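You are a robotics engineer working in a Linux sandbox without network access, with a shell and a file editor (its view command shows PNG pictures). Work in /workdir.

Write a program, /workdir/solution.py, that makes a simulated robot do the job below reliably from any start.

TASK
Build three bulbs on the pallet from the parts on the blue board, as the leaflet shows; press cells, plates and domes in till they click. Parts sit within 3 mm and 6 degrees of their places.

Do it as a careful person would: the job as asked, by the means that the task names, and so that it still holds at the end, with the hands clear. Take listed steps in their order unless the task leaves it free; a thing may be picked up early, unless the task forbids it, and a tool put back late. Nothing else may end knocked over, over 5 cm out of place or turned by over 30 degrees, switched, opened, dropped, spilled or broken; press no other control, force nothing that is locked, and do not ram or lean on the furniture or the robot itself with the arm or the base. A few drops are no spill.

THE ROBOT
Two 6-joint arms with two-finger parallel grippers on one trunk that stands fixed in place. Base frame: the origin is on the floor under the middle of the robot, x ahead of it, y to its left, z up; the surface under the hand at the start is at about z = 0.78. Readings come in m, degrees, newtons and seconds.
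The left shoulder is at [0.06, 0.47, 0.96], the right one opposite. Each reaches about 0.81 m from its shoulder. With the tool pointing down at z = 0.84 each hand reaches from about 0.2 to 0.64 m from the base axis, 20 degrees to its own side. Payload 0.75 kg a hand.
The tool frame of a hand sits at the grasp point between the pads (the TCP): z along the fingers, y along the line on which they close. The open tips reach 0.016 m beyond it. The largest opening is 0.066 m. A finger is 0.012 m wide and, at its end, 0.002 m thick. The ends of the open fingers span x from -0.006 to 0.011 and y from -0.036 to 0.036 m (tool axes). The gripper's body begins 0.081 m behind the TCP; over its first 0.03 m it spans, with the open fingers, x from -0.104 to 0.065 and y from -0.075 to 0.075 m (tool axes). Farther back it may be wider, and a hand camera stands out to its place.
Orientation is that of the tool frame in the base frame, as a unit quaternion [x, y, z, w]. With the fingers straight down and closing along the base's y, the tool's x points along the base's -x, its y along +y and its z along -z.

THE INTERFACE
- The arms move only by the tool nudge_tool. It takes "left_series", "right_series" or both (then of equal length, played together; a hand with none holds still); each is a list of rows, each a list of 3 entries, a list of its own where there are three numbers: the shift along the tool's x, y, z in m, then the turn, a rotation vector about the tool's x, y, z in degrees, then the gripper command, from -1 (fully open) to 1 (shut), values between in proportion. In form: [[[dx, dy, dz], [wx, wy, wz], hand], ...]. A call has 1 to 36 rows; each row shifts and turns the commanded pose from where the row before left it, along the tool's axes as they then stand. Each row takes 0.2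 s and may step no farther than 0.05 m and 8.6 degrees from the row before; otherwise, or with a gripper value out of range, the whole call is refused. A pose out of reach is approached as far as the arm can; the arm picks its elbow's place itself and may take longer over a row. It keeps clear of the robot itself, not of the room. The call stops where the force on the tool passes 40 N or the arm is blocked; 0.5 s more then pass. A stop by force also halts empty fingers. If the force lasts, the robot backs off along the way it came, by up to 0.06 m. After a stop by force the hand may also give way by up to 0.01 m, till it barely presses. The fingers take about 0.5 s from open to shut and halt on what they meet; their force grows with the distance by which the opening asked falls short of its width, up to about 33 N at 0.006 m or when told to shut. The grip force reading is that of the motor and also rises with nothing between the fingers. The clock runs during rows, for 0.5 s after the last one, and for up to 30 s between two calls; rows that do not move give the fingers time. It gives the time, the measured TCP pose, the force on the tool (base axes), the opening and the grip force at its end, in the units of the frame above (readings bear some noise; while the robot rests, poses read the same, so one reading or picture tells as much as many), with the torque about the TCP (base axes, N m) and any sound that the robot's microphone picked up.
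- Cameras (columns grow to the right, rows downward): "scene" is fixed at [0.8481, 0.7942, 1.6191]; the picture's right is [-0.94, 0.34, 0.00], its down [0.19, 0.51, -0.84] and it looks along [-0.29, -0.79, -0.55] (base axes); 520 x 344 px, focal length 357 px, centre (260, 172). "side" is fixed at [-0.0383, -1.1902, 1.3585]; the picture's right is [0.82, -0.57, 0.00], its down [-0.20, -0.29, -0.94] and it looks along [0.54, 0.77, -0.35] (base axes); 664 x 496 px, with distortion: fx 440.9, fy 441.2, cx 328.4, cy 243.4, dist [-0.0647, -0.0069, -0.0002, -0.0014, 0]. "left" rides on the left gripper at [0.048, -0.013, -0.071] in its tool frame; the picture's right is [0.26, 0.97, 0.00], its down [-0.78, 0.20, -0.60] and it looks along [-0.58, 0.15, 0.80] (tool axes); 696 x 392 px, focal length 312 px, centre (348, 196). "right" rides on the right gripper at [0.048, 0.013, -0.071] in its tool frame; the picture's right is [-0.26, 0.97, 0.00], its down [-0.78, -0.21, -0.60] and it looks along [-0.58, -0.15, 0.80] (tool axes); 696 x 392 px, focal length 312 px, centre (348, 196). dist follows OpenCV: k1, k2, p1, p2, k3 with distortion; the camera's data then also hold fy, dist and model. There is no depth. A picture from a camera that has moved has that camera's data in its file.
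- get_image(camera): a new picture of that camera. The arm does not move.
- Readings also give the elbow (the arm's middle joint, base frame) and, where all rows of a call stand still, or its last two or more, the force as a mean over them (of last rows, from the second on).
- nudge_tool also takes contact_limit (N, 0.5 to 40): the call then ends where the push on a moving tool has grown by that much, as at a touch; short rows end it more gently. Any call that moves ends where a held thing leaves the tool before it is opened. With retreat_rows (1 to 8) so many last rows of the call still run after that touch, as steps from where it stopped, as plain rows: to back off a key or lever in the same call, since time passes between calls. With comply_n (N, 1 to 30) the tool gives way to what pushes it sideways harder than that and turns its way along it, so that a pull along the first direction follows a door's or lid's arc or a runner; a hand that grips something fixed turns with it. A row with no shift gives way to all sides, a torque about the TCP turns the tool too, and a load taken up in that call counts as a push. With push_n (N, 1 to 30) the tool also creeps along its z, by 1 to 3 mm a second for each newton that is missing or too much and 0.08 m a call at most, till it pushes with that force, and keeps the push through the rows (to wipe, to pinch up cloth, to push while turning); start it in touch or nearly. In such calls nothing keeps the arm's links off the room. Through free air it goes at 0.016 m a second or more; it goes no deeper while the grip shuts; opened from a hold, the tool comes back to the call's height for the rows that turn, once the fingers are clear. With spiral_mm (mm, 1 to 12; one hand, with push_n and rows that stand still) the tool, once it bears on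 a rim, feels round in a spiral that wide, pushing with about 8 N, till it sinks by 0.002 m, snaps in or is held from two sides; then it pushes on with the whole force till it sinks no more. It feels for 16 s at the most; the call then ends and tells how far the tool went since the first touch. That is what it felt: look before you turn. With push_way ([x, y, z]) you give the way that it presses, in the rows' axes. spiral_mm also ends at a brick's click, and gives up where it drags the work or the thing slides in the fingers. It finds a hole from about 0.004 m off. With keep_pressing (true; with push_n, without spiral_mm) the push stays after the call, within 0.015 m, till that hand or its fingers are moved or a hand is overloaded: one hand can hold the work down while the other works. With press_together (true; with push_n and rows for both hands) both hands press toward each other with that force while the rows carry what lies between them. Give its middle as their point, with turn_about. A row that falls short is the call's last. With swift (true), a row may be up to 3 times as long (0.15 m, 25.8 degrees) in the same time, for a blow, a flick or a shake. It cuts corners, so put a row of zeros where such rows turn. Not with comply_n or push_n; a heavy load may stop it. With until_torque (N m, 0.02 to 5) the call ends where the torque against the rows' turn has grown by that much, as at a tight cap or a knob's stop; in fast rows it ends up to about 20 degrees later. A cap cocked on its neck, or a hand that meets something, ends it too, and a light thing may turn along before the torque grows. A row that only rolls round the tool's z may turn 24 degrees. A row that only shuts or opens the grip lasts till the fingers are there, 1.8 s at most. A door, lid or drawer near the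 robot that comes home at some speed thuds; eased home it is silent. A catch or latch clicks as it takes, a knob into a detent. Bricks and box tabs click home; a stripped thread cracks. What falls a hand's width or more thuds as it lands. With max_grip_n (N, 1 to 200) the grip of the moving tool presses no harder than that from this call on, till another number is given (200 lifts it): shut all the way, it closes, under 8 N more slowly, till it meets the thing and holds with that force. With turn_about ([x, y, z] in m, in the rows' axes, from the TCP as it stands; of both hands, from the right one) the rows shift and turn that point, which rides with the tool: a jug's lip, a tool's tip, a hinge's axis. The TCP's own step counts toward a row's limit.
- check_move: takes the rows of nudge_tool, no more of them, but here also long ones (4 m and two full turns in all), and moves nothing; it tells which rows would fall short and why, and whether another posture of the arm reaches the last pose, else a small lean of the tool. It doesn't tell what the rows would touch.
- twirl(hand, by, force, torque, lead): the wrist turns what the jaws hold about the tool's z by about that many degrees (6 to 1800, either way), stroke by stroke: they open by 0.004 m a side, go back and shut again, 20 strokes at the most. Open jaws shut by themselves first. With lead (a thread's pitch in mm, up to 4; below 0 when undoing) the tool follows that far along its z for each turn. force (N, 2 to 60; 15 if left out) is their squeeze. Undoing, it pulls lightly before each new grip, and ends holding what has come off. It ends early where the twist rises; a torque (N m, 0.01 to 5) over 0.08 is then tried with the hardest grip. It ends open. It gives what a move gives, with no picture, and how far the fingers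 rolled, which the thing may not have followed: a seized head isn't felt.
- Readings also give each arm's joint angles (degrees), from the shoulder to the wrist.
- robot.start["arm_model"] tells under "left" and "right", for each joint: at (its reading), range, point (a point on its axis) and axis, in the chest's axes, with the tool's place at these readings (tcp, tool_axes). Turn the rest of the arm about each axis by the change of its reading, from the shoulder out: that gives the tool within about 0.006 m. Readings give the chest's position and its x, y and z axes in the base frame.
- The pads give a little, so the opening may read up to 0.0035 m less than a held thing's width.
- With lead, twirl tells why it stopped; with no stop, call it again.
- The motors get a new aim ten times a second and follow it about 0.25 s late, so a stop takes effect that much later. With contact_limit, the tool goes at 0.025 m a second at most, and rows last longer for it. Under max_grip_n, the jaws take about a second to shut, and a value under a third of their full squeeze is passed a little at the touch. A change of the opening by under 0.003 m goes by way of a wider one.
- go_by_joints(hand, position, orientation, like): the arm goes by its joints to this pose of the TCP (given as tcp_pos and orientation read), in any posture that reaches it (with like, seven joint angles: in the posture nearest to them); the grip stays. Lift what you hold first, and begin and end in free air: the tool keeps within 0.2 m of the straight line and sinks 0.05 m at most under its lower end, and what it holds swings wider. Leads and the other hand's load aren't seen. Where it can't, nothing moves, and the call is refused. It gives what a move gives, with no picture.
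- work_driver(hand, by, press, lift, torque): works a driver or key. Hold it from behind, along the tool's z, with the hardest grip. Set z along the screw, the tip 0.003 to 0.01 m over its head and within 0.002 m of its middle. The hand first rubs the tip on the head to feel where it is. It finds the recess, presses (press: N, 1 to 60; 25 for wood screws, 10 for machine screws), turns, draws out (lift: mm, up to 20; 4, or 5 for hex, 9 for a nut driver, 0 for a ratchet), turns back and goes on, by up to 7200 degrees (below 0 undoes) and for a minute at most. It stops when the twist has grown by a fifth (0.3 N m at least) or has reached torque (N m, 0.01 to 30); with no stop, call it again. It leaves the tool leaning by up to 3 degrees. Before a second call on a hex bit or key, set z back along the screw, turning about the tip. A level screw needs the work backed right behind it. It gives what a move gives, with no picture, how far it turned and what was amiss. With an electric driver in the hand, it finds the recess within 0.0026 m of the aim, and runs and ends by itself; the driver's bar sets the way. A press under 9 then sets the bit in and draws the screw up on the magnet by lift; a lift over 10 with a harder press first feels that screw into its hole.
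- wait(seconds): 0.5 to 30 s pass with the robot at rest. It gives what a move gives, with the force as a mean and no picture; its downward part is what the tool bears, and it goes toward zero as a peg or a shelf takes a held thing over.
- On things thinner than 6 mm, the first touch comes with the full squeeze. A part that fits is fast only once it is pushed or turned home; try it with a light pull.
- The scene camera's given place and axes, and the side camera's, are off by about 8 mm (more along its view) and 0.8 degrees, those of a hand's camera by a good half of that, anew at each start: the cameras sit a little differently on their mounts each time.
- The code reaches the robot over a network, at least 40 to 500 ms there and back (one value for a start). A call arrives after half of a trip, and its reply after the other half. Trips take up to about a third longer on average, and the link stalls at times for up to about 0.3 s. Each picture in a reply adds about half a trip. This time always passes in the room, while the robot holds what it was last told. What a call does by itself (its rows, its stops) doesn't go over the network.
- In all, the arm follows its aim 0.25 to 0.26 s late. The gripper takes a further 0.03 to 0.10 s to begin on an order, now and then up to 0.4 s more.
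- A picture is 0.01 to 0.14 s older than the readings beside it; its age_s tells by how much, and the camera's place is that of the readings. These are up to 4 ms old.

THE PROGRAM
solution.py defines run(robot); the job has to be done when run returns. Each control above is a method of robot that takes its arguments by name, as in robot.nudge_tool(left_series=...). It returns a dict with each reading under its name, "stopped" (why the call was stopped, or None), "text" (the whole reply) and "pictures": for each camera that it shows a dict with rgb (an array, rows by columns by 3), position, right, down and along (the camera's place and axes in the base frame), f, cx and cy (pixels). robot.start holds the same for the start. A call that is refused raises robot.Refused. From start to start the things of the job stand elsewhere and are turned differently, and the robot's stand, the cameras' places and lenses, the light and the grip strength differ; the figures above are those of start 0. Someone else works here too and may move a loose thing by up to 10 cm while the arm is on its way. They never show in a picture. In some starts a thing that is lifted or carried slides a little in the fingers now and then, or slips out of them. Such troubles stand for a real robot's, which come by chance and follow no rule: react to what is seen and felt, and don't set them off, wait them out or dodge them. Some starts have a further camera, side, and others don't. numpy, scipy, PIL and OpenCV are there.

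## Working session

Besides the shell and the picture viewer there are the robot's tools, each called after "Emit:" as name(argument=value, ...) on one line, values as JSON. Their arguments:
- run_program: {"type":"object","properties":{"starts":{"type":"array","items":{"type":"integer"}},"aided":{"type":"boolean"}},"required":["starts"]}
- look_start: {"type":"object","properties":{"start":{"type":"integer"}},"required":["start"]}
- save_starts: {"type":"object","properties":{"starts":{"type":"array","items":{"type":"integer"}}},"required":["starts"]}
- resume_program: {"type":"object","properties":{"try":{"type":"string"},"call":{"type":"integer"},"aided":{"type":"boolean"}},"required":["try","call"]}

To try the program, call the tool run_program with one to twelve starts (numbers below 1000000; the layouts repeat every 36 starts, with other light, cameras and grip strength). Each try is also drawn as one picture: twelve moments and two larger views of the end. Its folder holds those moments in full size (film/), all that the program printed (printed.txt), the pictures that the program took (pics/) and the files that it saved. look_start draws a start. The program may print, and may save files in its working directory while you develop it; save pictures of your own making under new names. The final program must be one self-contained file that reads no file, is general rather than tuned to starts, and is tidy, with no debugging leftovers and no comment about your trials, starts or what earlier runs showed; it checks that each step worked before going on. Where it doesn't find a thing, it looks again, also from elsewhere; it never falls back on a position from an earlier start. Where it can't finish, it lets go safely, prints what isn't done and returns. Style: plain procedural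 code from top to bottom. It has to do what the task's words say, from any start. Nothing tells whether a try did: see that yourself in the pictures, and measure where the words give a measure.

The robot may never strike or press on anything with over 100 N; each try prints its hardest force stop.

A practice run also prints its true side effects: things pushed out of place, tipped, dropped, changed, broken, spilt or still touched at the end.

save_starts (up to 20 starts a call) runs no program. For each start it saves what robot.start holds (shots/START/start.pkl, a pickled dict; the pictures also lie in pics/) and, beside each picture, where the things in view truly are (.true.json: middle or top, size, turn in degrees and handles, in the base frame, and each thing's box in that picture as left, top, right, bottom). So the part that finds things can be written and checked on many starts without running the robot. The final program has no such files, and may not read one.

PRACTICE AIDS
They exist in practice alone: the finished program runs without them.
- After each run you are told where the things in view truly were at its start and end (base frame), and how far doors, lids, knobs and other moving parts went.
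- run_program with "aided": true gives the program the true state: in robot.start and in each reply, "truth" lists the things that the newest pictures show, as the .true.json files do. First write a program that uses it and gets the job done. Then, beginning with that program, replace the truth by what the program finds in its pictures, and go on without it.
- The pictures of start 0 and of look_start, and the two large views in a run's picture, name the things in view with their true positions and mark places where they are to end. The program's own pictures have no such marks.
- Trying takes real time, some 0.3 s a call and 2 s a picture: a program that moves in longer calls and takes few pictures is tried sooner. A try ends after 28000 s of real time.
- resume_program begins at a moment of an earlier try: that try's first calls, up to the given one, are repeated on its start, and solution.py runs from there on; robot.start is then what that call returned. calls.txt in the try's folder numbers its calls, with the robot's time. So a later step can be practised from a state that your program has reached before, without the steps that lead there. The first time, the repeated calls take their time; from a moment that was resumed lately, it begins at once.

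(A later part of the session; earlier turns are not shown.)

```bash
cd /workdir && cat pl.py | head -60; (timeout 150 python3 pl.py 035_start145:48 035_start146:48 > /tmp/p1.txt 2>&1 &) ; timeout 150 python3 pl.py 035_start175:48 035_start178:48 > /tmp/p2.txt 2>&1; sleep 3; cut -c1-220 /tmp/p1.txt /tmp/p2.txt | head -80
```

```text
"""offline: plan whole jobs with perfect execution. pl.py RUN_start:ck ..."""
import sys,time
from off import *
from multiprocessing import Pool
def simulate(job,name):
    o=['== %s'%name];t0=time.process_time();l=[]
    for it in range(30):
        k=kind_due(job)
        if k is None: break
        m=plan_rescue(job,k) or (plan_move(job,k) if loose(job,k) else None)
        if not m: l.append('NONE(%s %s)'%(k,[((middle(p)[:2]*1000).round(),int(tilt(p['pose']))) for p in loose(job,k)]));break
        g=m['grasp'];T=m['target']
        l.append('%s%s%s%s>%s L%d c%.0f'%(g['kind'][0].upper(),m['hand'][0],'n' if g['width']==.064 else '',' t%d'%tilt(m['part']['pose']) if tilt(m['part']['pose'])>25 else '',T.get('socket','(%d,%d%s)'%(*(T['pose'][:2,3]*1000),' lying' if tilt(T['pose'])>45 else '')),g['lean'],m['cost']))
        forget(job,m['part']);new=dict(T,home=True,views=[])
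        if m['part'].get('sided') and 'socket' not in T: new.update(pose=m['put']@inverse(m['pick'])@m['part']['pose'],sided=True)
        job['parts'].append(new)
    return '%s %.0fs: '%(name,time.process_time()-t0)+' | '.join(l)
def one(a):
    r,n=a.split(':');job=dbg.load_ck('/workdir/runs/%s/ck_%s.pkl'%(r,n),False);dbg.upgrade(job)
    return simulate(job,'%2d %s'%(int(r.split('start')[1])%36,r))
if __name__=='__main__':
    cv2.setNumThreads(1)
    for o in Pool(2).imap(one,sys.argv[1:]): print(o,flush=True)
31 035_start175 13s: Hln t73>1 L65 c9 | Hl>0 L30 c5 | Hr>2 L30 c3 | Cr>0 L30 c2 | Cr>1 L15 c1 | Cr>2 L0 c1 | Pr>0 L30 c1 | Pr>1 L15 c1 | Pr>2 L0 c0 | Dr>0 L30 c1 | Dr>1 L15 c0 | Dr>2 L0 c0
34 035_start178 15s: Hln t72>2 L75 c10 | Hl>0 L20 c1 | Hl>1 L30 c3 | Cl>0 L15 c1 | Cr>1 L15 c1 | Cr>2 L0 c1 | Pr>1 L15 c1 | Pl>0 L15 c2 | Pr>2 L0 c0 | Dr>1 L-30 c1 | Dr>0 L30 c2 | Dr>2 L0 c0
```

```bash
cd /workdir && cut -c1-400 /tmp/p1.txt; cmp core.py solution.py && echo same; grep -n "import" solution.py; pgrep -fa pl.py
```

```text
same
7:import cv2
8:import numpy as np
9:from scipy import ndimage
10:from scipy.optimize import linear_sum_assignment
11:from scipy.spatial.transform import Rotation
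8526 timeout 150 python3 pl.py 035_start145:48 035_start146:48
```

```bash
cd /workdir && for i in $(seq 1 60); do pgrep -f "pl.py 035" >/dev/null || break; sleep 1; done; cut -c1-400 /tmp/p1.txt
```

```text
 1 035_start145 32s: Hln t65>2 L65 c9 | Hl>1 L30 c3 | Hl>0 L20 c1 | Cl>0 L15 c1 | Cl>1 L30 c3 | Cr>2 L15 c1 | Pl>0 L15 c2 | Pr>1 L15 c0 | Pr>2 L0 c0 | Dr>0 L30 c2 | Dr>1 L15 c1 | Dr>2 L0 c0
 2 035_start146 21s: Hln t73>0 L65 c6 | Hr>1 L30 c4 | Hr>2 L20 c7 | Cl>0 L30 c3 | Cl>(-90,144) L15 c7 | Cr>1 L0 c1 | Cr>2 L0 c0 | Pr>0 L30 c2 | Pr>1 L15 c1 | Pr>2 L0 c0 | Dr>0 L15 c1 | Dr>1 L0 c0 | Dr>2 L0 c0
```

Emit:
run_program(starts=[276,277,278,279,280,281,282,283,284,285,286])

```text
start 276: the program ran to its end; ended at 833 s after 459 calls; force stops 0; side effects: none; picture: runs/052_start276/film.png
truly, at the start (base frame, m): white housing middle [0.437, 0.06, 0.824], turned -90.0 degrees; white housing middle [0.463, 0.214, 0.824], turned -84.0 degrees; white housing middle [0.305, 0.225, 0.824], turned -65.0 degrees; wired cell middle [0.365, -0.14, 0.825], turned 82.0 degrees; light plate middle [0.305, -0.185, 0.804], turned -90.0 degrees; opal dome middle [0.437, -0.36, 0.815], turned -90.0 degrees; wired cell middle [0.524, -0.116, 0.811], turned 96.0 degrees; light plate middle [0.321, -0.299, 0.803], turned -165.0 degrees; opal dome middle [0.437, -0.472, 0.815], turned -90.0 degrees; wired cell middle [0.24, -0.246, 0.817], turned -83.0 degrees; light plate middle [0.534, -0.471, 0.787], turned 94.0 degrees; opal dome middle [0.372, -0.564, 0.802], turned -164.0 degrees; bulb pallet middle [0.433, -0.15, 0.816], turned -90.0 degrees; blue kit board middle [0.375, -0.15, 0.796], turned -90.0 degrees; bulb leaflet middle [0.625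, -0.15, 0.913], turned -90.0 degrees; green press button middle [0.646, -0.491, 0.857], slid to -0.0 (shut 0.0, open 0.005)
truly, at the end (base frame, m): white housing middle [0.432, -0.15, 0.849], turned -95.0 degrees; white housing middle [0.433, -0.054, 0.849], turned -74.0 degrees; white housing middle [0.434, -0.245, 0.849], turned -142.0 degrees; wired cell middle [0.432, -0.054, 0.84], turned 173.0 degrees; light plate middle [0.434, -0.245, 0.886], turned -84.0 degrees; opal dome middle [0.433, -0.054, 0.903], turned -90.0 degrees; wired cell middle [0.432, -0.246, 0.84], turned -161.0 degrees; light plate middle [0.433, -0.054, 0.886], turned -95.0 degrees; opal dome middle [0.434, -0.245, 0.903], turned -59.0 degrees; wired cell middle [0.432, -0.151, 0.84], turned -124.0 degrees; light plate middle [0.432, -0.15, 0.886], turned 135.0 degrees; opal dome middle [0.432, -0.15, 0.903], turned -94.0 degrees; battery middle [0.288, -0.78, 0.793], turned -4.0 degrees; driver board middle [0.362, -0.782, 0.786], turned to -0.0 degrees (shut 0.0, open 170.0); blue kit board middle [0.375, -0.15, 0.796], turned -90.0 degrees; green press button middle [0.646, -0.491, 0.857], slid to -0.0 (shut 0.0, open 0.005)
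truly, parts that move: green press button slides from 0 (shut) to 5 (open) mm: -0 at the start, -0 to -0 on the way, -0 at the end; driver board turns from 0 (shut) to 170 (open) degrees: -0 at the start, -0 to -0 on the way, -0 at the end; press ram slides from 0 (shut) to 105 (open) mm: 0 at the start, 0 to 0 on the way, 0 at the end; driver board turns from 0 (shut) to 170 (open) degrees: -0 at the start, -0 to -0 on the way, -0 at the end; driver board turns from 0 (shut) to 170 (open) degrees: -0 at the start, -0 to -0 on the way, -0 at the end; battery lead turns from 0 (shut) to 110 (open) degrees: -0 at the start, -0 to -0 on the way, -0 at the end; battery lead turns from 0 (shut) to 110 (open) degrees: 0 at the start, 0 to 0 on the way, 0 at the end; battery lead turns from 0 (shut) to 110 (open) degrees: 0 at the start, 0 to 0 on the way, 0 at the end
All three bulbs are built.

start 277: the program ran to its end; ended at 664 s after 352 calls; force stops 0; side effects: none; picture: runs/052_start277/film.png
truly, at the start (base frame, m): white housing middle [0.437, 0.06, 0.824], turned -90.0 degrees; white housing middle [0.569, 0.155, 0.816], turned 52.0 degrees; white housing middle [0.341, 0.114, 0.824], turned 13.0 degrees; wired cell middle [0.436, 0.201, 0.825], turned 117.0 degrees; light plate middle [0.276, -0.17, 0.801], turned 116.0 degrees; opal dome middle [0.531, -0.43, 0.8], turned -1.0 degrees; wired cell middle [0.343, -0.026, 0.825], turned 43.0 degrees; light plate middle [0.305, -0.28, 0.804], turned -20.0 degrees; opal dome middle [0.415, -0.561, 0.804], turned 132.0 degrees; wired cell middle [0.356, -0.148, 0.825], turned -64.0 degrees; light plate middle [0.332, -0.373, 0.803], turned -85.0 degrees; opal dome middle [0.32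, -0.478, 0.815], turned -90.0 degrees; bulb pallet middle [0.433, -0.15, 0.816], turned -90.0 degrees; blue kit board middle [0.375, -0.15, 0.796], turned -90.0 degrees; bulb leaflet middle [0.615, -0.155, 0.913], turned -90.0 degrees
truly, at the end (base frame, m): white housing middle [0.433, -0.245, 0.849], turned -100.0 degrees; white housing middle [0.434, -0.055, 0.849], turned 55.0 degrees; white housing middle [0.433, -0.149, 0.849], turned 22.0 degrees; wired cell middle [0.433, -0.054, 0.84], turned 138.0 degrees; light plate middle [0.433, -0.149, 0.886], turned 17.0 degrees; opal dome middle [0.434, -0.055, 0.903], turned 49.0 degrees; wired cell middle [0.434, -0.148, 0.84], turned 53.0 degrees; light plate middle [0.433, -0.245, 0.886], turned -10.0 degrees; opal dome middle [0.433, -0.245, 0.903], turned -148.0 degrees; wired cell middle [0.432, -0.245, 0.84], turned -162.0 degrees; light plate middle [0.434, -0.055, 0.886], turned -38.0 degrees; opal dome middle [0.433, -0.149, 0.903], turned -50.0 degrees; battery middle [0.288, -0.78, 0.793], turned -4.0 degrees; blue kit board middle [0.375, -0.15, 0.796], turned -90.0 degrees; green press button middle [0.646, -0.491, 0.857], slid to -0.0 (shut 0.0, open 0.005); driver board middle [0.362, -0.782, 0.786], turned to -0.0 degrees (shut 0.0, open 170.0)
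truly, parts that move: green press button slides from 0 (shut) to 5 (open) mm: -0 at the start, -0 to -0 on the way, -0 at the end; driver board turns from 0 (shut) to 170 (open) degrees: -0 at the start, -0 to -0 on the way, -0 at the end; press ram slides from 0 (shut) to 105 (open) mm: 0 at the start, 0 to 0 on the way, 0 at the end; driver board turns from 0 (shut) to 170 (open) degrees: -0 at the start, -0 to -0 on the way, -0 at the end; driver board turns from 0 (shut) to 170 (open) degrees: -0 at the start, -0 to -0 on the way, -0 at the end; battery lead turns from 0 (shut) to 110 (open) degrees: 0 at the start, 0 to 0 on the way, 0 at the end; battery lead turns from 0 (shut) to 110 (open) degrees: -0 at the start, -0 to -0 on the way, -0 at the end; battery lead turns from 0 (shut) to 110 (open) degrees: 0 at the start, 0 to 0 on the way, 0 at the end
All three bulbs are built.

start 278: the program ran to its end; ended at 1032 s after 503 calls; force stops 0; side effects: none; picture: runs/052_start278/film.png
truly, at the start (base frame, m): white housing middle [0.473, 0.033, 0.824], turned -179.0 degrees; white housing middle [0.498, 0.198, 0.808], turned -59.0 degrees; white housing middle [0.322, 0.106, 0.824], turned 176.0 degrees; wired cell middle [0.315, 0.286, 0.791], turned 9.0 degrees; light plate middle [0.27, -0.254, 0.8], turned 115.0 degrees; opal dome middle [0.536, -0.485, 0.8], turned -105.0 degrees; wired cell middle [0.274, 0.032, 0.825], turned -6.0 degrees; light plate middle [0.414, -0.375, 0.805], turned 160.0 degrees; opal dome middle [0.437, -0.472, 0.815], turned -90.0 degrees; wired cell middle [0.26, -0.07, 0.825], turned 110.0 degrees; light plate middle [0.328, -0.372, 0.804], turned 98.0 degrees; opal dome middle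 [0.366, -0.574, 0.8], turned 52.0 degrees; blue kit board middle [0.375, -0.15, 0.796], turned -90.0 degrees; bulb pallet middle [0.433, -0.15, 0.816], turned -90.0 degrees; bulb leaflet middle [0.625, -0.15, 0.913], turned -90.0 degrees
truly, at the end (base frame, m): white housing middle [0.433, -0.246, 0.849], turned 172.0 degrees; white housing middle [0.433, -0.056, 0.849], turned -36.0 degrees; white housing middle [0.433, -0.149, 0.849], turned 176.0 degrees; wired cell middle [0.434, -0.148, 0.84], turned 49.0 degrees; light plate middle [0.433, -0.149, 0.886], turned 147.0 degrees; opal dome middle [0.433, -0.056, 0.903], turned -55.0 degrees; wired cell middle [0.434, -0.055, 0.84], turned 39.0 degrees; light plate middle [0.433, -0.246, 0.886], turned 138.0 degrees; opal dome middle [0.433, -0.246, 0.903], turned -59.0 degrees; wired cell middle [0.434, -0.245, 0.84], turned 40.0 degrees; light plate middle [0.433, -0.056, 0.886], turned 108.0 degrees; opal dome middle [0.433, -0.149, 0.903], turned 112.0 degrees; battery middle [0.288, -0.78, 0.793], turned -4.0 degrees; driver board middle [0.362, -0.782, 0.786], turned to -0.0 degrees (shut 0.0, open 170.0); green press button middle [0.646, -0.491, 0.857], slid to -0.0 (shut 0.0, open 0.005); driver board middle [0.309, -0.8, 0.786], turned to -0.0 degrees (shut 0.0, open 170.0)
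truly, parts that move: green press button slides from 0 (shut) to 5 (open) mm: -0 at the start, -0 to -0 on the way, -0 at the end; driver board turns from 0 (shut) to 170 (open) degrees: -0 at the start, -0 to -0 on the way, -0 at the end; press ram slides from 0 (shut) to 105 (open) mm: 0 at the start, 0 to 0 on the way, 0 at the end; driver board turns from 0 (shut) to 170 (open) degrees: -0 at the start, -0 to -0 on the way, -0 at the end; driver board turns from 0 (shut) to 170 (open) degrees: -0 at the start, -0 to -0 on the way, -0 at the end
All three bulbs are built.

start 279: the program ran to its end; ended at 1140 s after 551 calls; force stops 0; side effects: none; picture: runs/052_start279/film.png
truly, at the start (base frame, m): white housing middle [0.576, 0.044, 0.824], turned -93.0 degrees; white housing middle [0.45, 0.269, 0.803], turned 59.0 degrees; white housing middle [0.374, 0.201, 0.824], turned 89.0 degrees; wired cell middle [0.343, -0.056, 0.817], turned 127.0 degrees; light plate middle [0.405, -0.185, 0.804], turned -90.0 degrees; opal dome middle [0.537, -0.36, 0.815], turned -90.0 degrees; wired cell middle [0.567, 0.143, 0.825], turned 47.0 degrees; light plate middle [0.438, -0.3, 0.801], turned 89.0 degrees; opal dome middle [0.585, -0.531, 0.805], turned -159.0 degrees; wired cell middle [0.624, -0.104, 0.813], turned -178.0 degrees; light plate middle [0.472, -0.568, 0.787], turned -30.0 degrees; opal dome middle [0.476, -0.449, 0.812], turned 111.0 degrees; blue kit board middle [0.475, -0.15, 0.796], turned -90.0 degrees; bulb pallet middle [0.533, -0.15, 0.816], turned -90.0 degrees; bulb leaflet middle [0.725, -0.15, 0.913], turned -90.0 degrees
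truly, at the end (base frame, m): white housing middle [0.533, -0.151, 0.849], turned -97.0 degrees; white housing middle [0.532, -0.055, 0.849], turned -49.0 degrees; white housing middle [0.533, -0.245, 0.849], turned -163.0 degrees; wired cell middle [0.534, -0.15, 0.84], turned 27.0 degrees; light plate middle [0.533, -0.151, 0.886], turned -79.0 degrees; opal dome middle [0.533, -0.151, 0.903], turned -90.0 degrees; wired cell middle [0.533, -0.054, 0.84], turned 26.0 degrees; light plate middle [0.532, -0.055, 0.886], turned 149.0 degrees; opal dome middle [0.532, -0.055, 0.903], turned -79.0 degrees; wired cell middle [0.534, -0.244, 0.84], turned 24.0 degrees; light plate middle [0.533, -0.245, 0.886], turned 42.0 degrees; opal dome middle [0.533, -0.245, 0.903], turned 131.0 degrees; battery middle [0.388, -0.78, 0.793], turned -4.0 degrees; driver board middle [0.409, -0.8, 0.786], turned to -0.0 degrees (shut 0.0, open 170.0)
truly, parts that move: green press button slides from 0 (shut) to 5 (open) mm: -0 at the start, -0 to -0 on the way, -0 at the end; press ram slides from 0 (shut) to 105 (open) mm: 0 at the start, 0 to 0 on the way, 0 at the end; driver board turns from 0 (shut) to 170 (open) degrees: -0 at the start, -0 to -0 on the way, -0 at the end; driver board turns from 0 (shut) to 170 (open) degrees: -0 at the start, -0 to -0 on the way, -0 at the end; driver board turns from 0 (shut) to 170 (open) degrees: -0 at the start, -0 to -0 on the way, -0 at the end
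All three bulbs are built.

start 280: the program ran to its end; ended at 1204 s after 384 calls; force stops 0; side effects: none; picture: runs/052_start280/film.png
truly, at the start (base frame, m): white housing middle [0.507, 0.181, 0.824], turned 175.0 degrees; white housing middle [0.555, 0.386, 0.816], turned -25.0 degrees; white housing middle [0.369, 0.165, 0.824], turned 25.0 degrees; wired cell middle [0.529, 0.252, 0.825], turned -61.0 degrees; light plate middle [0.383, -0.078, 0.802], turned 166.0 degrees; opal dome middle [0.411, -0.478, 0.8], turned -32.0 degrees; wired cell middle [0.323, 0.288, 0.825], turned 79.0 degrees; light plate middle [0.505, -0.239, 0.805], turned 1.0 degrees; opal dome middle [0.567, -0.384, 0.805], turned 141.0 degrees; wired cell middle [0.389, -0.167, 0.825], turned -53.0 degrees; light plate middle [0.38, -0.291, 0.802], turned -140.0 degrees; opal dome middle [0.37, -0.378, 0.815], turned -90.0 degrees; blue kit board middle [0.425, -0.05, 0.796], turned -90.0 degrees; bulb pallet middle [0.483, -0.05, 0.816], turned -90.0 degrees; bulb leaflet middle [0.667, 0.008, 0.913], turned -92.0 degrees; empty housing middle [0.786, 0.348, 0.812], turned -35.0 degrees
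truly, at the end (base frame, m): white housing middle [0.483, -0.05, 0.849], turned 126.0 degrees; white housing middle [0.522, 0.121, 0.83], turned -6.0 degrees; white housing middle [0.483, 0.045, 0.849], turned 64.0 degrees; wired cell middle [0.528, 0.252, 0.825], turned -61.0 degrees; light plate middle [0.384, -0.078, 0.802], turned 166.0 degrees; opal dome middle [0.411, -0.478, 0.8], turned -32.0 degrees; wired cell middle [0.323, 0.288, 0.825], turned 79.0 degrees; light plate middle [0.505, -0.239, 0.805], turned 1.0 degrees; opal dome middle [0.567, -0.384, 0.805], turned 141.0 degrees; wired cell middle [0.389, -0.167, 0.825], turned -53.0 degrees; light plate middle [0.38, -0.291, 0.802], turned -140.0 degrees; opal dome middle [0.37, -0.378, 0.815], turned -90.0 degrees; battery middle [0.338, -0.68, 0.793], turned -4.0 degrees; driver board middle [0.412, -0.682, 0.786], turned to -0.0 degrees (shut 0.0, open 170.0); driver board middle [0.359, -0.7, 0.786], turned to -0.0 degrees (shut 0.0, open 170.0); battery middle [0.437, -0.704, 0.793], turned 174.0 degrees
truly, parts that move: driver board turns from 0 (shut) to 170 (open) degrees: 0 at the start, 0 to 0 on the way, -0 at the end; driver board turns from 0 (shut) to 170 (open) degrees: -0 at the start, -0 to -0 on the way, -0 at the end; driver board turns from 0 (shut) to 170 (open) degrees: -0 at the start, -0 to -0 on the way, -0 at the end; green press button slides from 0 (shut) to 5 (open) mm: -0 at the start, -0 to -0 on the way, -0 at the end; press ram slides from 0 (shut) to 105 (open) mm: 0 at the start, 0 to 0 on the way, 0 at the end; driver board turns from 0 (shut) to 170 (open) degrees: -0 at the start, -0 to -0 on the way, -0 at the end; battery lead turns from 0 (shut) to 110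 (open) degrees: 0 at the start, 0 to 0 on the way, 0 at the end; battery lead turns from 0 (shut) to 110 (open) degrees: -0 at the start, -0 to -0 on the way, -0 at the end
Not done: bulb 3 has no housing clicked in; bulb 1 has no cell clicked in; bulb 2 has no cell clicked in; bulb 3 has no cell clicked in; bulb 1 has no plate clicked in; bulb 2 has no plate clicked in; bulb 3 has no plate clicked in; bulb 1 has no dome clicked in; bulb 2 has no dome clicked in; bulb 3 has no dome clicked in

start 281: the program ran to its end; ended at 916 s after 504 calls; force stops 0; side effects: none; picture: runs/052_start281/film.png
truly, at the start (base frame, m): white housing middle [0.564, 0.058, 0.824], turned -74.0 degrees; white housing middle [0.656, 0.2, 0.816], turned -63.0 degrees; white housing middle [0.418, 0.069, 0.824], turned -12.0 degrees; wired cell middle [0.506, 0.274, 0.792], turned 89.0 degrees; light plate middle [0.405, -0.185, 0.804], turned -90.0 degrees; opal dome middle [0.537, -0.36, 0.815], turned -90.0 degrees; wired cell middle [0.406, 0.216, 0.825], turned -82.0 degrees; light plate middle [0.394, -0.267, 0.804], turned -100.0 degrees; opal dome middle [0.609, -0.488, 0.806], turned 12.0 degrees; wired cell middle [0.388, -0.016, 0.825], turned -152.0 degrees; light plate middle [0.419, -0.358, 0.804], turned -135.0 degrees; opal dome middle [0.374, -0.525, 0.807], turned -176.0 degrees; blue kit board middle [0.475, -0.15, 0.796], turned -90.0 degrees; bulb pallet middle [0.533, -0.15, 0.816], turned -90.0 degrees; bulb leaflet middle [0.725, -0.15, 0.913], turned -90.0 degrees
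truly, at the end (base frame, m): white housing middle [0.532, -0.055, 0.849], turned -99.0 degrees; white housing middle [0.533, -0.245, 0.849], turned -89.0 degrees; white housing middle [0.532, -0.151, 0.849], turned -29.0 degrees; wired cell middle [0.533, -0.055, 0.84], turned -40.0 degrees; light plate middle [0.532, -0.151, 0.886], turned -84.0 degrees; opal dome middle [0.532, -0.151, 0.903], turned -90.0 degrees; wired cell middle [0.533, -0.152, 0.84], turned -81.0 degrees; light plate middle [0.533, -0.245, 0.886], turned -140.0 degrees; opal dome middle [0.532, -0.055, 0.903], turned 51.0 degrees; wired cell middle [0.532, -0.245, 0.84], turned -161.0 degrees; light plate middle [0.532, -0.055, 0.886], turned -96.0 degrees; opal dome middle [0.533, -0.245, 0.903], turned -37.0 degrees; battery middle [0.388, -0.781, 0.793], turned -4.0 degrees
truly, parts that move: green press button slides from 0 (shut) to 5 (open) mm: -0 at the start, -0 to -0 on the way, -0 at the end; press ram slides from 0 (shut) to 105 (open) mm: 0 at the start, 0 to 0 on the way, 0 at the end; driver board turns from 0 (shut) to 170 (open) degrees: -0 at the start, -0 to -0 on the way, -0 at the end; driver board turns from 0 (shut) to 170 (open) degrees: -0 at the start, -0 to -0 on the way, -0 at the end; battery lead turns from 0 (shut) to 110 (open) degrees: 0 at the start, 0 to 0 on the way, 0 at the end
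All three bulbs are built.

start 282: the program ran to its end; ended at 967 s after 484 calls; force stops 0; side effects: none; picture: runs/052_start282/film.png
truly, at the start (base frame, m): white housing middle [0.625, 0.272, 0.816], turned 164.0 degrees; white housing middle [0.462, 0.285, 0.824], turned -103.0 degrees; white housing middle [0.327, 0.3, 0.824], turned 81.0 degrees; wired cell middle [0.377, 0.193, 0.825], turned -34.0 degrees; light plate middle [0.437, -0.239, 0.799], turned -74.0 degrees; opal dome middle [0.354, -0.421, 0.8], turned 178.0 degrees; wired cell middle [0.331, -0.172, 0.825], turned -179.0 degrees; light plate middle [0.348, -0.035, 0.804], turned 94.0 degrees; opal dome middle [0.491, -0.412, 0.804], turned -53.0 degrees; wired cell middle [0.308, 0.127, 0.825], turned 59.0 degrees; light plate middle [0.542, -0.262, 0.795], turned 98.0 degrees; opal dome middle [0.37, -0.328, 0.815], turned -90.0 degrees; blue kit board middle [0.425, 0.0, 0.796], turned -90.0 degrees; bulb pallet middle [0.483, 0.0, 0.816], turned -90.0 degrees; bulb leaflet middle [0.675, 0.0, 0.913], turned -90.0 degrees
truly, at the end (base frame, m): white housing middle [0.482, 0.0, 0.849], turned 155.0 degrees; white housing middle [0.483, 0.095, 0.849], turned -90.0 degrees; white housing middle [0.483, -0.096, 0.849], turned 52.0 degrees; wired cell middle [0.484, 0.094, 0.84], turned -52.0 degrees; light plate middle [0.482, 0.0, 0.886], turned 9.0 degrees; opal dome middle [0.482, 0.0, 0.903], turned 148.0 degrees; wired cell middle [0.482, -0.097, 0.84], turned -128.0 degrees; light plate middle [0.483, 0.095, 0.886], turned 124.0 degrees; opal dome middle [0.483, 0.095, 0.903], turned 55.0 degrees; wired cell middle [0.481, 0.001, 0.84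], turned 129.0 degrees; light plate middle [0.483, -0.096, 0.886], turned 81.0 degrees; opal dome middle [0.483, -0.096, 0.903], turned -120.0 degrees; battery middle [0.338, -0.63, 0.793], turned -4.0 degrees; driver board middle [0.359, -0.65, 0.786], turned to -0.0 degrees (shut 0.0, open 170.0); driver board middle [0.412, -0.632, 0.786], turned to -0.0 degrees (shut 0.0, open 170.0); battery middle [0.437, -0.654, 0.793], turned 174.0 degrees
truly, parts that move: driver board turns from 0 (shut) to 170 (open) degrees: -0 at the start, -0 to -0 on the way, -0 at the end; driver board turns from 0 (shut) to 170 (open) degrees: -0 at the start, -0 to -0 on the way, -0 at the end; green press button slides from 0 (shut) to 5 (open) mm: -0 at the start, -0 to -0 on the way, -0 at the end; press ram slides from 0 (shut) to 105 (open) mm: 0 at the start, 0 to 0 on the way, 0 at the end; battery lead turns from 0 (shut) to 110 (open) degrees: 0 at the start, 0 to 0 on the way, 0 at the end; driver board turns from 0 (shut) to 170 (open) degrees: -0 at the start, -0 to -0 on the way, -0 at the end; driver board turns from 0 (shut) to 170 (open) degrees: 0 at the start, 0 to 0 on the way, 0 at the end
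All three bulbs are built.

start 283: the program ran to its end; ended at 1170 s after 568 calls; force stops 0; side effects: none; picture: runs/052_start283/film.png
truly, at the start (base frame, m): white housing middle [0.375, 0.271, 0.802], turned -9.0 degrees; white housing middle [0.516, 0.058, 0.824], turned 55.0 degrees; white housing middle [0.376, 0.095, 0.824], turned -35.0 degrees; wired cell middle [0.292, 0.086, 0.817], turned -140.0 degrees; light plate middle [0.394, -0.188, 0.801], turned 4.0 degrees; opal dome middle [0.487, -0.36, 0.815], turned -90.0 degrees; wired cell middle [0.292, -0.294, 0.817], turned 96.0 degrees; light plate middle [0.355, -0.28, 0.804], turned -20.0 degrees; opal dome middle [0.479, -0.556, 0.804], turned -42.0 degrees; wired cell middle [0.294, -0.154, 0.817], turned -29.0 degrees; light plate middle [0.355, -0.375, 0.804], turned 50.0 degrees; opal dome middle [0.578, -0.486, 0.802], turned 177.0 degrees; blue kit board middle [0.425, -0.15, 0.796], turned -90.0 degrees; bulb pallet middle [0.483, -0.15, 0.816], turned -90.0 degrees; bulb leaflet middle [0.675, -0.15, 0.913], turned -90.0 degrees
truly, at the end (base frame, m): white housing middle [0.483, -0.054, 0.849], turned -17.0 degrees; white housing middle [0.483, -0.245, 0.849], turned 0.0 degrees; white housing middle [0.482, -0.15, 0.849], turned -38.0 degrees; wired cell middle [0.482, -0.055, 0.84], turned -151.0 degrees; light plate middle [0.483, -0.054, 0.886], turned 44.0 degrees; opal dome middle [0.483, -0.245, 0.903], turned -111.0 degrees; wired cell middle [0.484, -0.245, 0.84], turned 38.0 degrees; light plate middle [0.483, -0.245, 0.886], turned -15.0 degrees; opal dome middle [0.482, -0.15, 0.903], turned 38.0 degrees; wired cell middle [0.483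, -0.149, 0.84], turned 28.0 degrees; light plate middle [0.482, -0.15, 0.886], turned 123.0 degrees; opal dome middle [0.483, -0.054, 0.903], turned -172.0 degrees; blue kit board middle [0.425, -0.15, 0.796], turned -90.0 degrees; battery middle [0.338, -0.78, 0.793], turned -4.0 degrees
truly, parts that move: driver board turns from 0 (shut) to 170 (open) degrees: -0 at the start, -0 to -0 on the way, -0 at the end; driver board turns from 0 (shut) to 170 (open) degrees: -0 at the start, -0 to -0 on the way, -0 at the end; driver board turns from 0 (shut) to 170 (open) degrees: -0 at the start, -0 to -0 on the way, -0 at the end; green press button slides from 0 (shut) to 5 (open) mm: -0 at the start, -0 to -0 on the way, -0 at the end; press ram slides from 0 (shut) to 105 (open) mm: 0 at the start, 0 to 0 on the way, 0 at the end; battery lead turns from 0 (shut) to 110 (open) degrees: -0 at the start, -0 to -0 on the way, 0 at the end; driver board turns from 0 (shut) to 170 (open) degrees: 0 at the start, 0 to 0 on the way, 0 at the end
All three bulbs are built.

start 284: the program ran to its end; ended at 879 s after 464 calls; force stops 0; side effects: none; picture: runs/052_start284/film.png
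truly, at the start (base frame, m): white housing middle [0.537, -0.04, 0.824], turned -90.0 degrees; white housing middle [0.61, 0.051, 0.816], turned -72.0 degrees; white housing middle [0.368, -0.2, 0.824], turned 16.0 degrees; wired cell middle [0.342, -0.031, 0.817], turned -103.0 degrees; light plate middle [0.405, -0.285, 0.804], turned -90.0 degrees; opal dome middle [0.49, -0.511, 0.808], turned -53.0 degrees; wired cell middle [0.432, 0.106, 0.825], turned -147.0 degrees; light plate middle [0.369, -0.441, 0.795], turned -103.0 degrees; opal dome middle [0.508, -0.671, 0.8], turned -114.0 degrees; wired cell middle [0.464, -0.066, 0.825], turned -129.0 degrees; light plate middle [0.387, -0.523, 0.795], turned 177.0 degrees; opal dome middle [0.603, -0.628, 0.805], turned -93.0 degrees; blue kit board middle [0.475, -0.25, 0.796], turned -90.0 degrees; bulb pallet middle [0.533, -0.25, 0.816], turned -90.0 degrees; bulb leaflet middle [0.725, -0.25, 0.913], turned -90.0 degrees
truly, at the end (base frame, m): white housing middle [0.532, -0.155, 0.849], turned -104.0 degrees; white housing middle [0.533, -0.249, 0.849], turned 82.0 degrees; white housing middle [0.533, -0.346, 0.849], turned -16.0 degrees; wired cell middle [0.531, -0.346, 0.84], turned -172.0 degrees; light plate middle [0.532, -0.155, 0.886], turned -125.0 degrees; opal dome middle [0.533, -0.346, 0.903], turned -43.0 degrees; wired cell middle [0.531, -0.155, 0.84], turned -156.0 degrees; light plate middle [0.533, -0.249, 0.886], turned -33.0 degrees; opal dome middle [0.533, -0.249, 0.903], turned -63.0 degrees; wired cell middle [0.531, -0.25, 0.84], turned -158.0 degrees; light plate middle [0.533, -0.346, 0.886], turned -157.0 degrees; opal dome middle [0.532, -0.155, 0.903], turned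 -42.0 degrees; blue kit board middle [0.475, -0.25, 0.796], turned -90.0 degrees; bulb pallet middle [0.533, -0.25, 0.816], turned -90.0 degrees
truly, parts that move: green press button slides from 0 (shut) to 5 (open) mm: -0 at the start, -0 to -0 on the way, -0 at the end; press ram slides from 0 (shut) to 105 (open) mm: 0 at the start, 0 to 0 on the way, 0 at the end; driver board turns from 0 (shut) to 170 (open) degrees: -0 at the start, -0 to -0 on the way, -0 at the end; driver board turns from 0 (shut) to 170 (open) degrees: -0 at the start, -0 to -0 on the way, -0 at the end; battery lead turns from 0 (shut) to 110 (open) degrees: 0 at the start, 0 to 0 on the way, -0 at the end; driver board turns from 0 (shut) to 170 (open) degrees: -0 at the start, -0 to -0 on the way, -0 at the end; driver board turns from 0 (shut) to 170 (open) degrees: 0 at the start, 0 to 0 on the way, 0 at the end
All three bulbs are built.

start 285: the program ran to its end; ended at 725 s after 401 calls; force stops 0; side effects: none; picture: runs/052_start285/film.png
truly, at the start (base frame, m): white housing middle [0.537, -0.04, 0.824], turned -90.0 degrees; white housing middle [0.585, 0.097, 0.824], turned -82.0 degrees; white housing middle [0.418, -0.003, 0.824], turned -26.0 degrees; wired cell middle [0.447, -0.353, 0.825], turned 165.0 degrees; light plate middle [0.405, -0.285, 0.804], turned -90.0 degrees; opal dome middle [0.626, -0.507, 0.804], turned 89.0 degrees; wired cell middle [0.331, -0.263, 0.817], turned 175.0 degrees; light plate middle [0.368, -0.374, 0.8], turned -12.0 degrees; opal dome middle [0.578, -0.633, 0.805], turned 141.0 degrees; wired cell middle [0.44, 0.093, 0.825], turned 70.0 degrees; light plate middle [0.405, -0.475, 0.804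], turned 50.0 degrees; opal dome middle [0.433, -0.644, 0.806], turned 27.0 degrees; blue kit board middle [0.475, -0.25, 0.796], turned -90.0 degrees; bulb pallet middle [0.533, -0.25, 0.816], turned -90.0 degrees; bulb leaflet middle [0.715, -0.236, 0.913], turned -90.0 degrees
truly, at the end (base frame, m): white housing middle [0.533, -0.156, 0.849], turned -95.0 degrees; white housing middle [0.533, -0.346, 0.849], turned -128.0 degrees; white housing middle [0.534, -0.25, 0.849], turned -56.0 degrees; wired cell middle [0.531, -0.346, 0.84], turned -165.0 degrees; light plate middle [0.533, -0.346, 0.886], turned -126.0 degrees; opal dome middle [0.533, -0.156, 0.903], turned 119.0 degrees; wired cell middle [0.532, -0.25, 0.84], turned -166.0 degrees; light plate middle [0.534, -0.25, 0.886], turned 128.0 degrees; opal dome middle [0.534, -0.25, 0.903], turned -169.0 degrees; wired cell middle [0.534, -0.155, 0.84], turned 47.0 degrees; light plate middle [0.533, -0.156, 0.886], turned 131.0 degrees; opal dome middle [0.533, -0.346, 0.903], turned 108.0 degrees; blue kit board middle [0.475, -0.25, 0.796], turned -90.0 degrees; bulb pallet middle [0.533, -0.25, 0.816], turned -90.0 degrees
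truly, parts that move: green press button slides from 0 (shut) to 5 (open) mm: -0 at the start, -0 to -0 on the way, -0 at the end; press ram slides from 0 (shut) to 105 (open) mm: 0 at the start, 0 to 0 on the way, 0 at the end; battery lead turns from 0 (shut) to 110 (open) degrees: -0 at the start, -0 to -0 on the way, -0 at the end; driver board turns from 0 (shut) to 170 (open) degrees: -0 at the start, -0 to -0 on the way, -0 at the end; driver board turns from 0 (shut) to 170 (open) degrees: -0 at the start, -0 to -0 on the way, -0 at the end
All three bulbs are built.

start 286: the program ran to its end; ended at 1083 s after 578 calls; force stops 0; side effects: none; picture: runs/052_start286/film.png
truly, at the start (base frame, m): white housing middle [0.349, 0.162, 0.824], turned 23.0 degrees; white housing middle [0.553, 0.336, 0.803], turned 71.0 degrees; white housing middle [0.287, 0.327, 0.824], turned -49.0 degrees; wired cell middle [0.545, 0.241, 0.817], turned 115.0 degrees; light plate middle [0.293, -0.061, 0.803], turned 132.0 degrees; opal dome middle [0.259, -0.291, 0.81], turned -37.0 degrees; wired cell middle [0.232, 0.019, 0.817], turned -97.0 degrees; light plate middle [0.292, -0.173, 0.804], turned -19.0 degrees; opal dome middle [0.525, -0.389, 0.804], turned -122.0 degrees; wired cell middle [0.366, -0.293, 0.825], turned -179.0 degrees; light plate middle [0.422, -0.467, 0.787], turned 93.0 degrees; opal dome middle [0.297, -0.473, 0.8], turned 150.0 degrees; blue kit board middle [0.375, -0.05, 0.796], turned -90.0 degrees; bulb pallet middle [0.433, -0.05, 0.816], turned -90.0 degrees; bulb leaflet middle [0.609, -0.054, 0.913], turned -90.0 degrees
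truly, at the end (base frame, m): white housing middle [0.433, -0.049, 0.849], turned 83.0 degrees; white housing middle [0.433, -0.146, 0.849], turned 8.0 degrees; white housing middle [0.433, 0.044, 0.849], turned -24.0 degrees; wired cell middle [0.432, 0.045, 0.84], turned 118.0 degrees; light plate middle [0.433, 0.044, 0.886], turned 131.0 degrees; opal dome middle [0.433, -0.049, 0.903], turned 145.0 degrees; wired cell middle [0.432, -0.05, 0.84], turned -143.0 degrees; light plate middle [0.433, -0.049, 0.886], turned -63.0 degrees; opal dome middle [0.433, 0.044, 0.903], turned -43.0 degrees; wired cell middle [0.432, -0.147, 0.84], turned -128.0 degrees; light plate middle [0.433, -0.146, 0.886], turned 143.0 degrees; opal dome middle [0.433, -0.146, 0.903], turned -141.0 degrees; battery middle [0.288, -0.68, 0.793], turned -4.0 degrees; driver board middle [0.362, -0.682, 0.786], turned to -0.0 degrees (shut 0.0, open 170.0); driver board middle [0.309, -0.7, 0.786], turned to -0.0 degrees (shut 0.0, open 170.0); battery middle [0.387, -0.704, 0.793], turned 174.0 degrees
truly, parts that move: driver board turns from 0 (shut) to 170 (open) degrees: -0 at the start, -0 to -0 on the way, -0 at the end; press ram slides from 0 (shut) to 105 (open) mm: 0 at the start, 0 to 0 on the way, 0 at the end; green press button slides from 0 (shut) to 5 (open) mm: -0 at the start, -0 to -0 on the way, -0 at the end; driver board turns from 0 (shut) to 170 (open) degrees: -0 at the start, -0 to -0 on the way, -0 at the end; driver board turns from 0 (shut) to 170 (open) degrees: -0 at the start, -0 to -0 on the way, -0 at the end; battery lead turns from 0 (shut) to 110 (open) degrees: 0 at the start, 0 to 0 on the way, -0 at the end; driver board turns from 0 (shut) to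 170 (open) degrees: -0 at the start, -0 to -0 on the way, -0 at the end; battery lead turns from 0 (shut) to 110 (open) degrees: -0 at the start, -0 to -0 on the way, -0 at the end
All three bulbs are built.
```

```bash
cd /workdir; cat runs/052_start280/printed.txt | cut -c1-300 | tail; ls runs/052_start280 runs/052_start280/pics | head -150 | tr '\n' ' '; echo; wc -l runs/052_start280/calls.txt; cut -c1-170 runs/052_start280/calls.txt | sed -n '48,140p'
```

```text
Not done: bulb 3 has no housing clicked in; bulb 1 has no cell clicked in; bulb 2 has no cell clicked in; bulb 3 has no cell clicked in; bulb 1 has no plate clicked in; bulb 2 has no plate clicked in; bulb 3 has no plate clicked in; bulb 1 has no dome clicked in; bulb 2 has no dome clicked in; bulb 
runs/052_start280: calls.txt film film.png pics printed.txt solution.py  runs/052_start280/pics: 000_left.json 000_left.png 000_right.json 000_right.png 000_scene.json 000_scene.png 000_side.json 000_side.png 004_left.json 004_left.png 007_left.json 007_left.png 010_left.json 010_left.png 012_left.json 012_left.png 015_left.json 015_left.png 017_left.json 017_left.png 020_left.json 020_left.png 023_left.json 023_left.png 025_left.json 025_left.png 028_left.json 028_left.png 032_left.json 032_left.png 037_right.json 037_right.png 039_right.json 039_right.png 042_right.json 042_right.png 045_right.json 045_right.png 047_right.json 047_right.png 050_right.json 050_right.png 052_right.json 052_right.png 055_right.json 055_right.png 057_right.json 057_right.png 060_right.json 060_right.png 064_right.json 064_right.png 068_left.json 068_left.png 078_left.json 078_left.png 081_left.json 081_left.png 094_left.json 094_left.png 098_right.json 098_right.png 100_right.json 100_right.png 104_left.json 104_left.png 114_left.json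 114_left.png 116_left.json 116_left.png 123_left.json 123_left.png 126_left.json 126_left.png 128_left.json 128_left.png 130_left.json 130_left.png 133_left.json 133_left.png 135_left.json 135_left.png 137_left.json 137_left.png 140_left.json 140_left.png 142_left.json 142_left.png 145_right.json 145_right.png 148_right.json 148_right.png 150_right.json 150_right.png 152_right.json 152_right.png 155_right.json 155_right.png 157_right.json 157_right.png 159_right.json 159_right.png 161_right.json 161_right.png 163_right.json 163_right.png 166_right.json 166_right.png 168_right.json 168_right.png 171_right.json 171_right.png 173_right.json 173_right.png 175_right.json 175_right.png 178_left.json 178_left.png 181_left.json 181_left.png 184_right.json 184_right.png 186_right.json 186_right.png 188_right.json 188_right.png 191_right.json 191_right.png 195_left.json 195_left.png 205_left.json 205_left.png 207_left.json 207_left.png 220_left.json 220_left.png 226_left.json 226_left.png 228_left.json 228_left.png 230_left.json 
384 runs/052_start280/calls.txt
48 113.7 s get_image
49 139.6 s nudge_tool
50 144.2 s nudge_tool
51 144.6 s get_image
52 146.9 s nudge_tool
53 148.9 s nudge_tool
54 150.8 s nudge_tool
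55 152.4 s nudge_tool
56 158.7 s nudge_tool
57 161.0 s nudge_tool
58 163.4 s nudge_tool
59 163.8 s get_image
60 168.8 s nudge_tool
61 169.2 s get_image
62 172.1 s nudge_tool
63 174.2 s nudge_tool
64 175.7 s nudge_tool
65 177.1 s nudge_tool
66 179.3 s nudge_tool
67 181.0 s nudge_tool
68 183.3 s nudge_tool
69 185.8 s nudge_tool
70 188.6 s nudge_tool
71 192.4 s nudge_tool
72 192.8 s get_image
73 198.7 s nudge_tool
74 203.1 s nudge_tool
75 203.5 s get_image
76 207.4 s nudge_tool
77 207.8 s get_image
78 214.6 s nudge_tool
79 219.4 s nudge_tool
80 219.8 s get_image
81 222.3 s nudge_tool
82 224.3 s nudge_tool
83 226.0 s nudge_tool
84 227.4 s nudge_tool
85 233.7 s nudge_tool
86 235.9 s nudge_tool
87 238.2 s nudge_tool
88 238.7 s get_image
89 244.2 s nudge_tool
90 244.6 s get_image
91 246.7 s nudge_tool
92 248.3 s nudge_tool
93 250.8 s nudge_tool
94 253.6 s nudge_tool
95 259.9 s nudge_tool
96 260.3 s get_image
97 264.2 s nudge_tool
98 264.6 s get_image
99 268.3 s nudge_tool
100 268.7 s get_image
101 273.6 s nudge_tool
102 274.1 s get_image
103 278.5 s nudge_tool
104 279.0 s get_image
105 284.1 s nudge_tool
106 284.5 s get_image
107 291.2 s nudge_tool
108 291.6 s get_image
109 296.3 s nudge_tool
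110 296.7 s get_image
111 301.0 s nudge_tool
112 301.4 s get_image
113 306.5 s nudge_tool
114 311.7 s nudge_tool
115 312.2 s get_image
116 317.0 s nudge_tool
117 317.4 s get_image
118 322.5 s nudge_tool
119 322.9 s get_image
120 327.2 s nudge_tool
121 327.7 s get_image
122 330.9 s nudge_tool
123 331.4 s get_image
124 335.2 s nudge_tool
125 335.7 s get_image
126 340.8 s nudge_tool
127 341.2 s get_image
128 344.5 s nudge_tool
129 344.9 s get_image
130 348.0 s nudge_tool
131 348.4 s get_image
132 353.1 s nudge_tool
133 353.5 s get_image
134 357.4 s nudge_tool
135 357.8 s get_image
136 392.6 s nudge_tool
137 393.0 s get_image
138 398.1 s nudge_tool
139 398.5 s get_image
140 401.3 s nudge_tool
```

View /workdir/runs/052_start280/film.png

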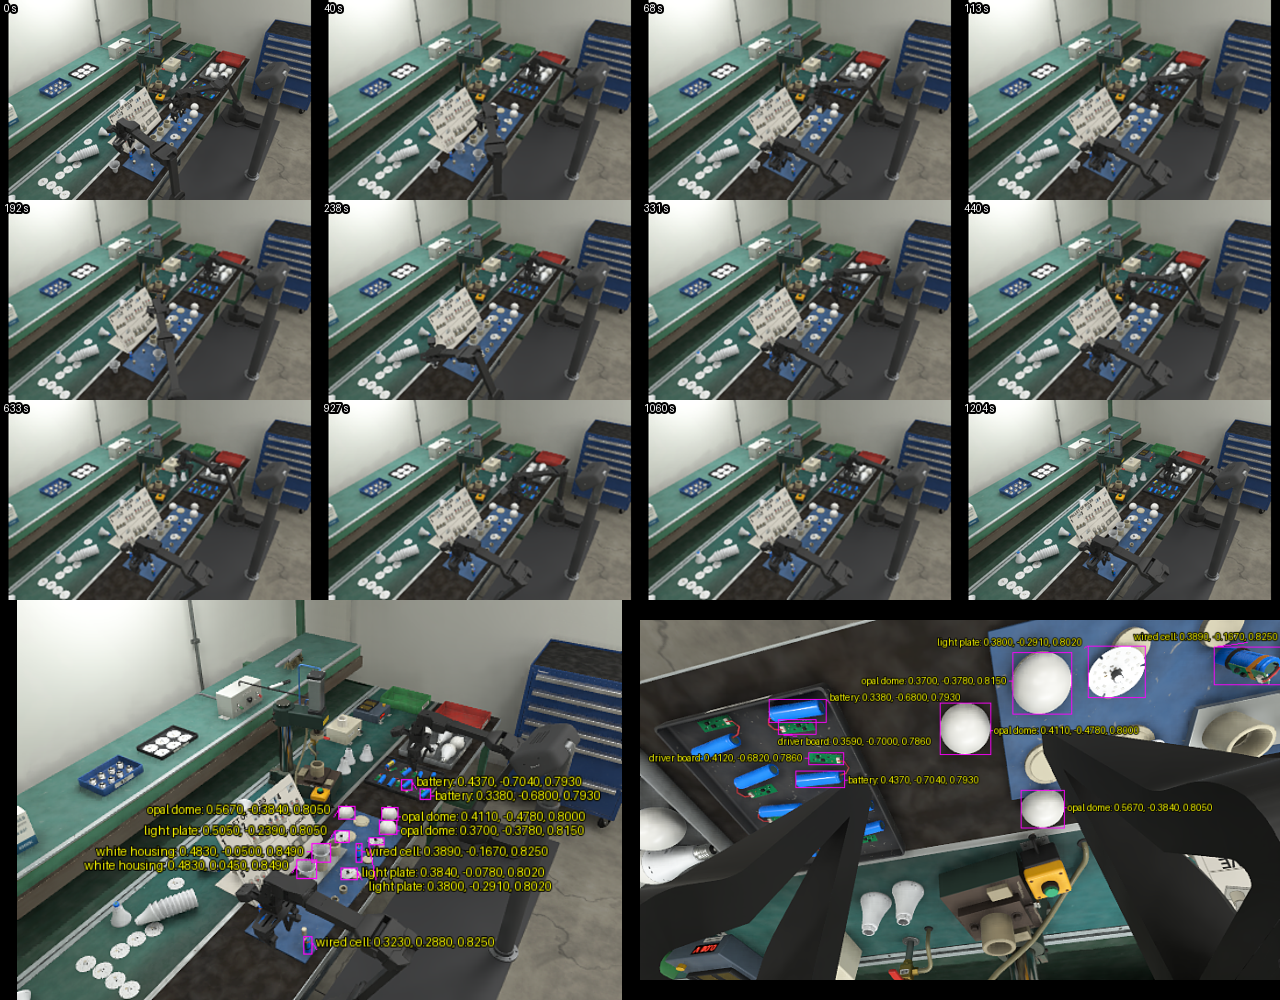

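View /workdir/runs/052_start286/film.png

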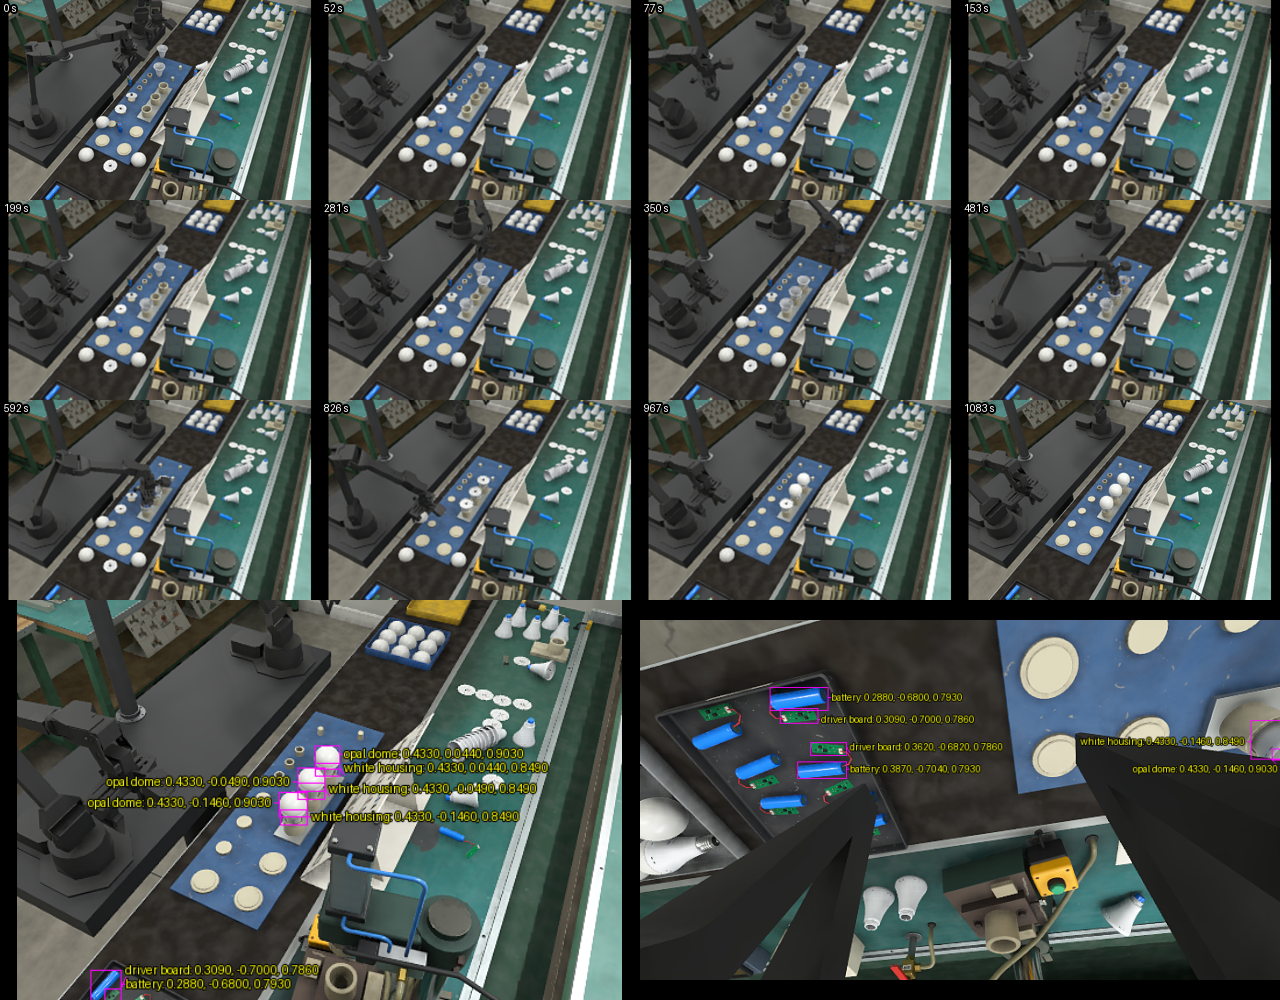

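```bash
cd /workdir && cat sheet.py | head -30; O=a W=4 python3 sheet.py 052_start280 68-142; ls runs/052_start280/pics | grep png | sed -n '70,200p' | tr '\n' ' '
```

```text
import sys,glob,os,cv2,numpy as np
r=sys.argv[1];nums=[]
for a in sys.argv[2:]:
    lo,_,hi=a.partition('-');nums+=range(int(lo),int(hi or lo)+1)
calls=[l.split() for l in open('/workdir/runs/%s/calls.txt'%r) if 'get_image' in l]
F={int(os.path.basename(f).split('_')[0]):f for f in glob.glob('/workdir/runs/%s/pics/*.png'%r)}
F={k+1:F[n] for k,n in enumerate(sorted(n for n in F if n>0))};print(len(F),len(calls))
W=int(os.environ.get('W',4));w=1392//W;h=w*392//696;ims=[]
for n in nums:
    if n not in F: continue
    im=cv2.resize(cv2.imread(F[n]),(w,h),interpolation=cv2.INTER_AREA)
    cv2.putText(im,'%d c%s %ss %s'%(n,calls[n-1][0],calls[n-1][1],F[n].split('_')[-1][0]),(3,14),0,.45,(0,255,255),1);ims.append(im)
ims+=[0*ims[0]]*(-len(ims)%W)
cv2.imwrite('/workdir/v/'+os.environ.get('O','a')+'.png',np.vstack([np.hstack(ims[i:i+W]) for i in range(0,len(ims),W)]))
157 157
228_left.png 230_left.png 233_left.png 235_left.png 237_left.png 239_left.png 241_left.png 243_left.png 245_left.png 249_right.png 251_right.png 253_right.png 255_right.png 257_right.png 259_right.png 262_right.png 264_right.png 266_right.png 268_right.png 272_left.png 274_left.png 276_left.png 279_right.png 281_right.png 283_right.png 287_left.png 289_left.png 291_left.png 293_left.png 295_left.png 297_left.png 299_left.png 301_left.png 303_left.png 306_left.png 309_right.png 311_right.png 313_right.png 315_right.png 317_right.png 319_right.png 321_right.png 324_right.png 326_right.png 328_right.png 331_left.png 333_left.png 335_left.png 338_left.png 340_left.png 342_left.png 344_left.png 346_left.png 348_left.png 350_left.png 353_right.png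 355_right.png 358_right.png 360_right.png 362_right.png 364_right.png 366_right.png 368_right.png 370_right.png 372_right.png 376_left.png 378_left.png 380_left.png 383_right.png 385_right.png 387_right.png 391_left.png 393_left.png 395_left.png 397_left.png 399_left.png 401_left.png 403_left.png 405_left.png 407_left.png 409_left.png 413_right.png 415_right.png 417_right.png 419_right.png 421_right.png 423_right.png 425_right.png 427_right.png 429_right.png 431_right.png 435_left.png 
```

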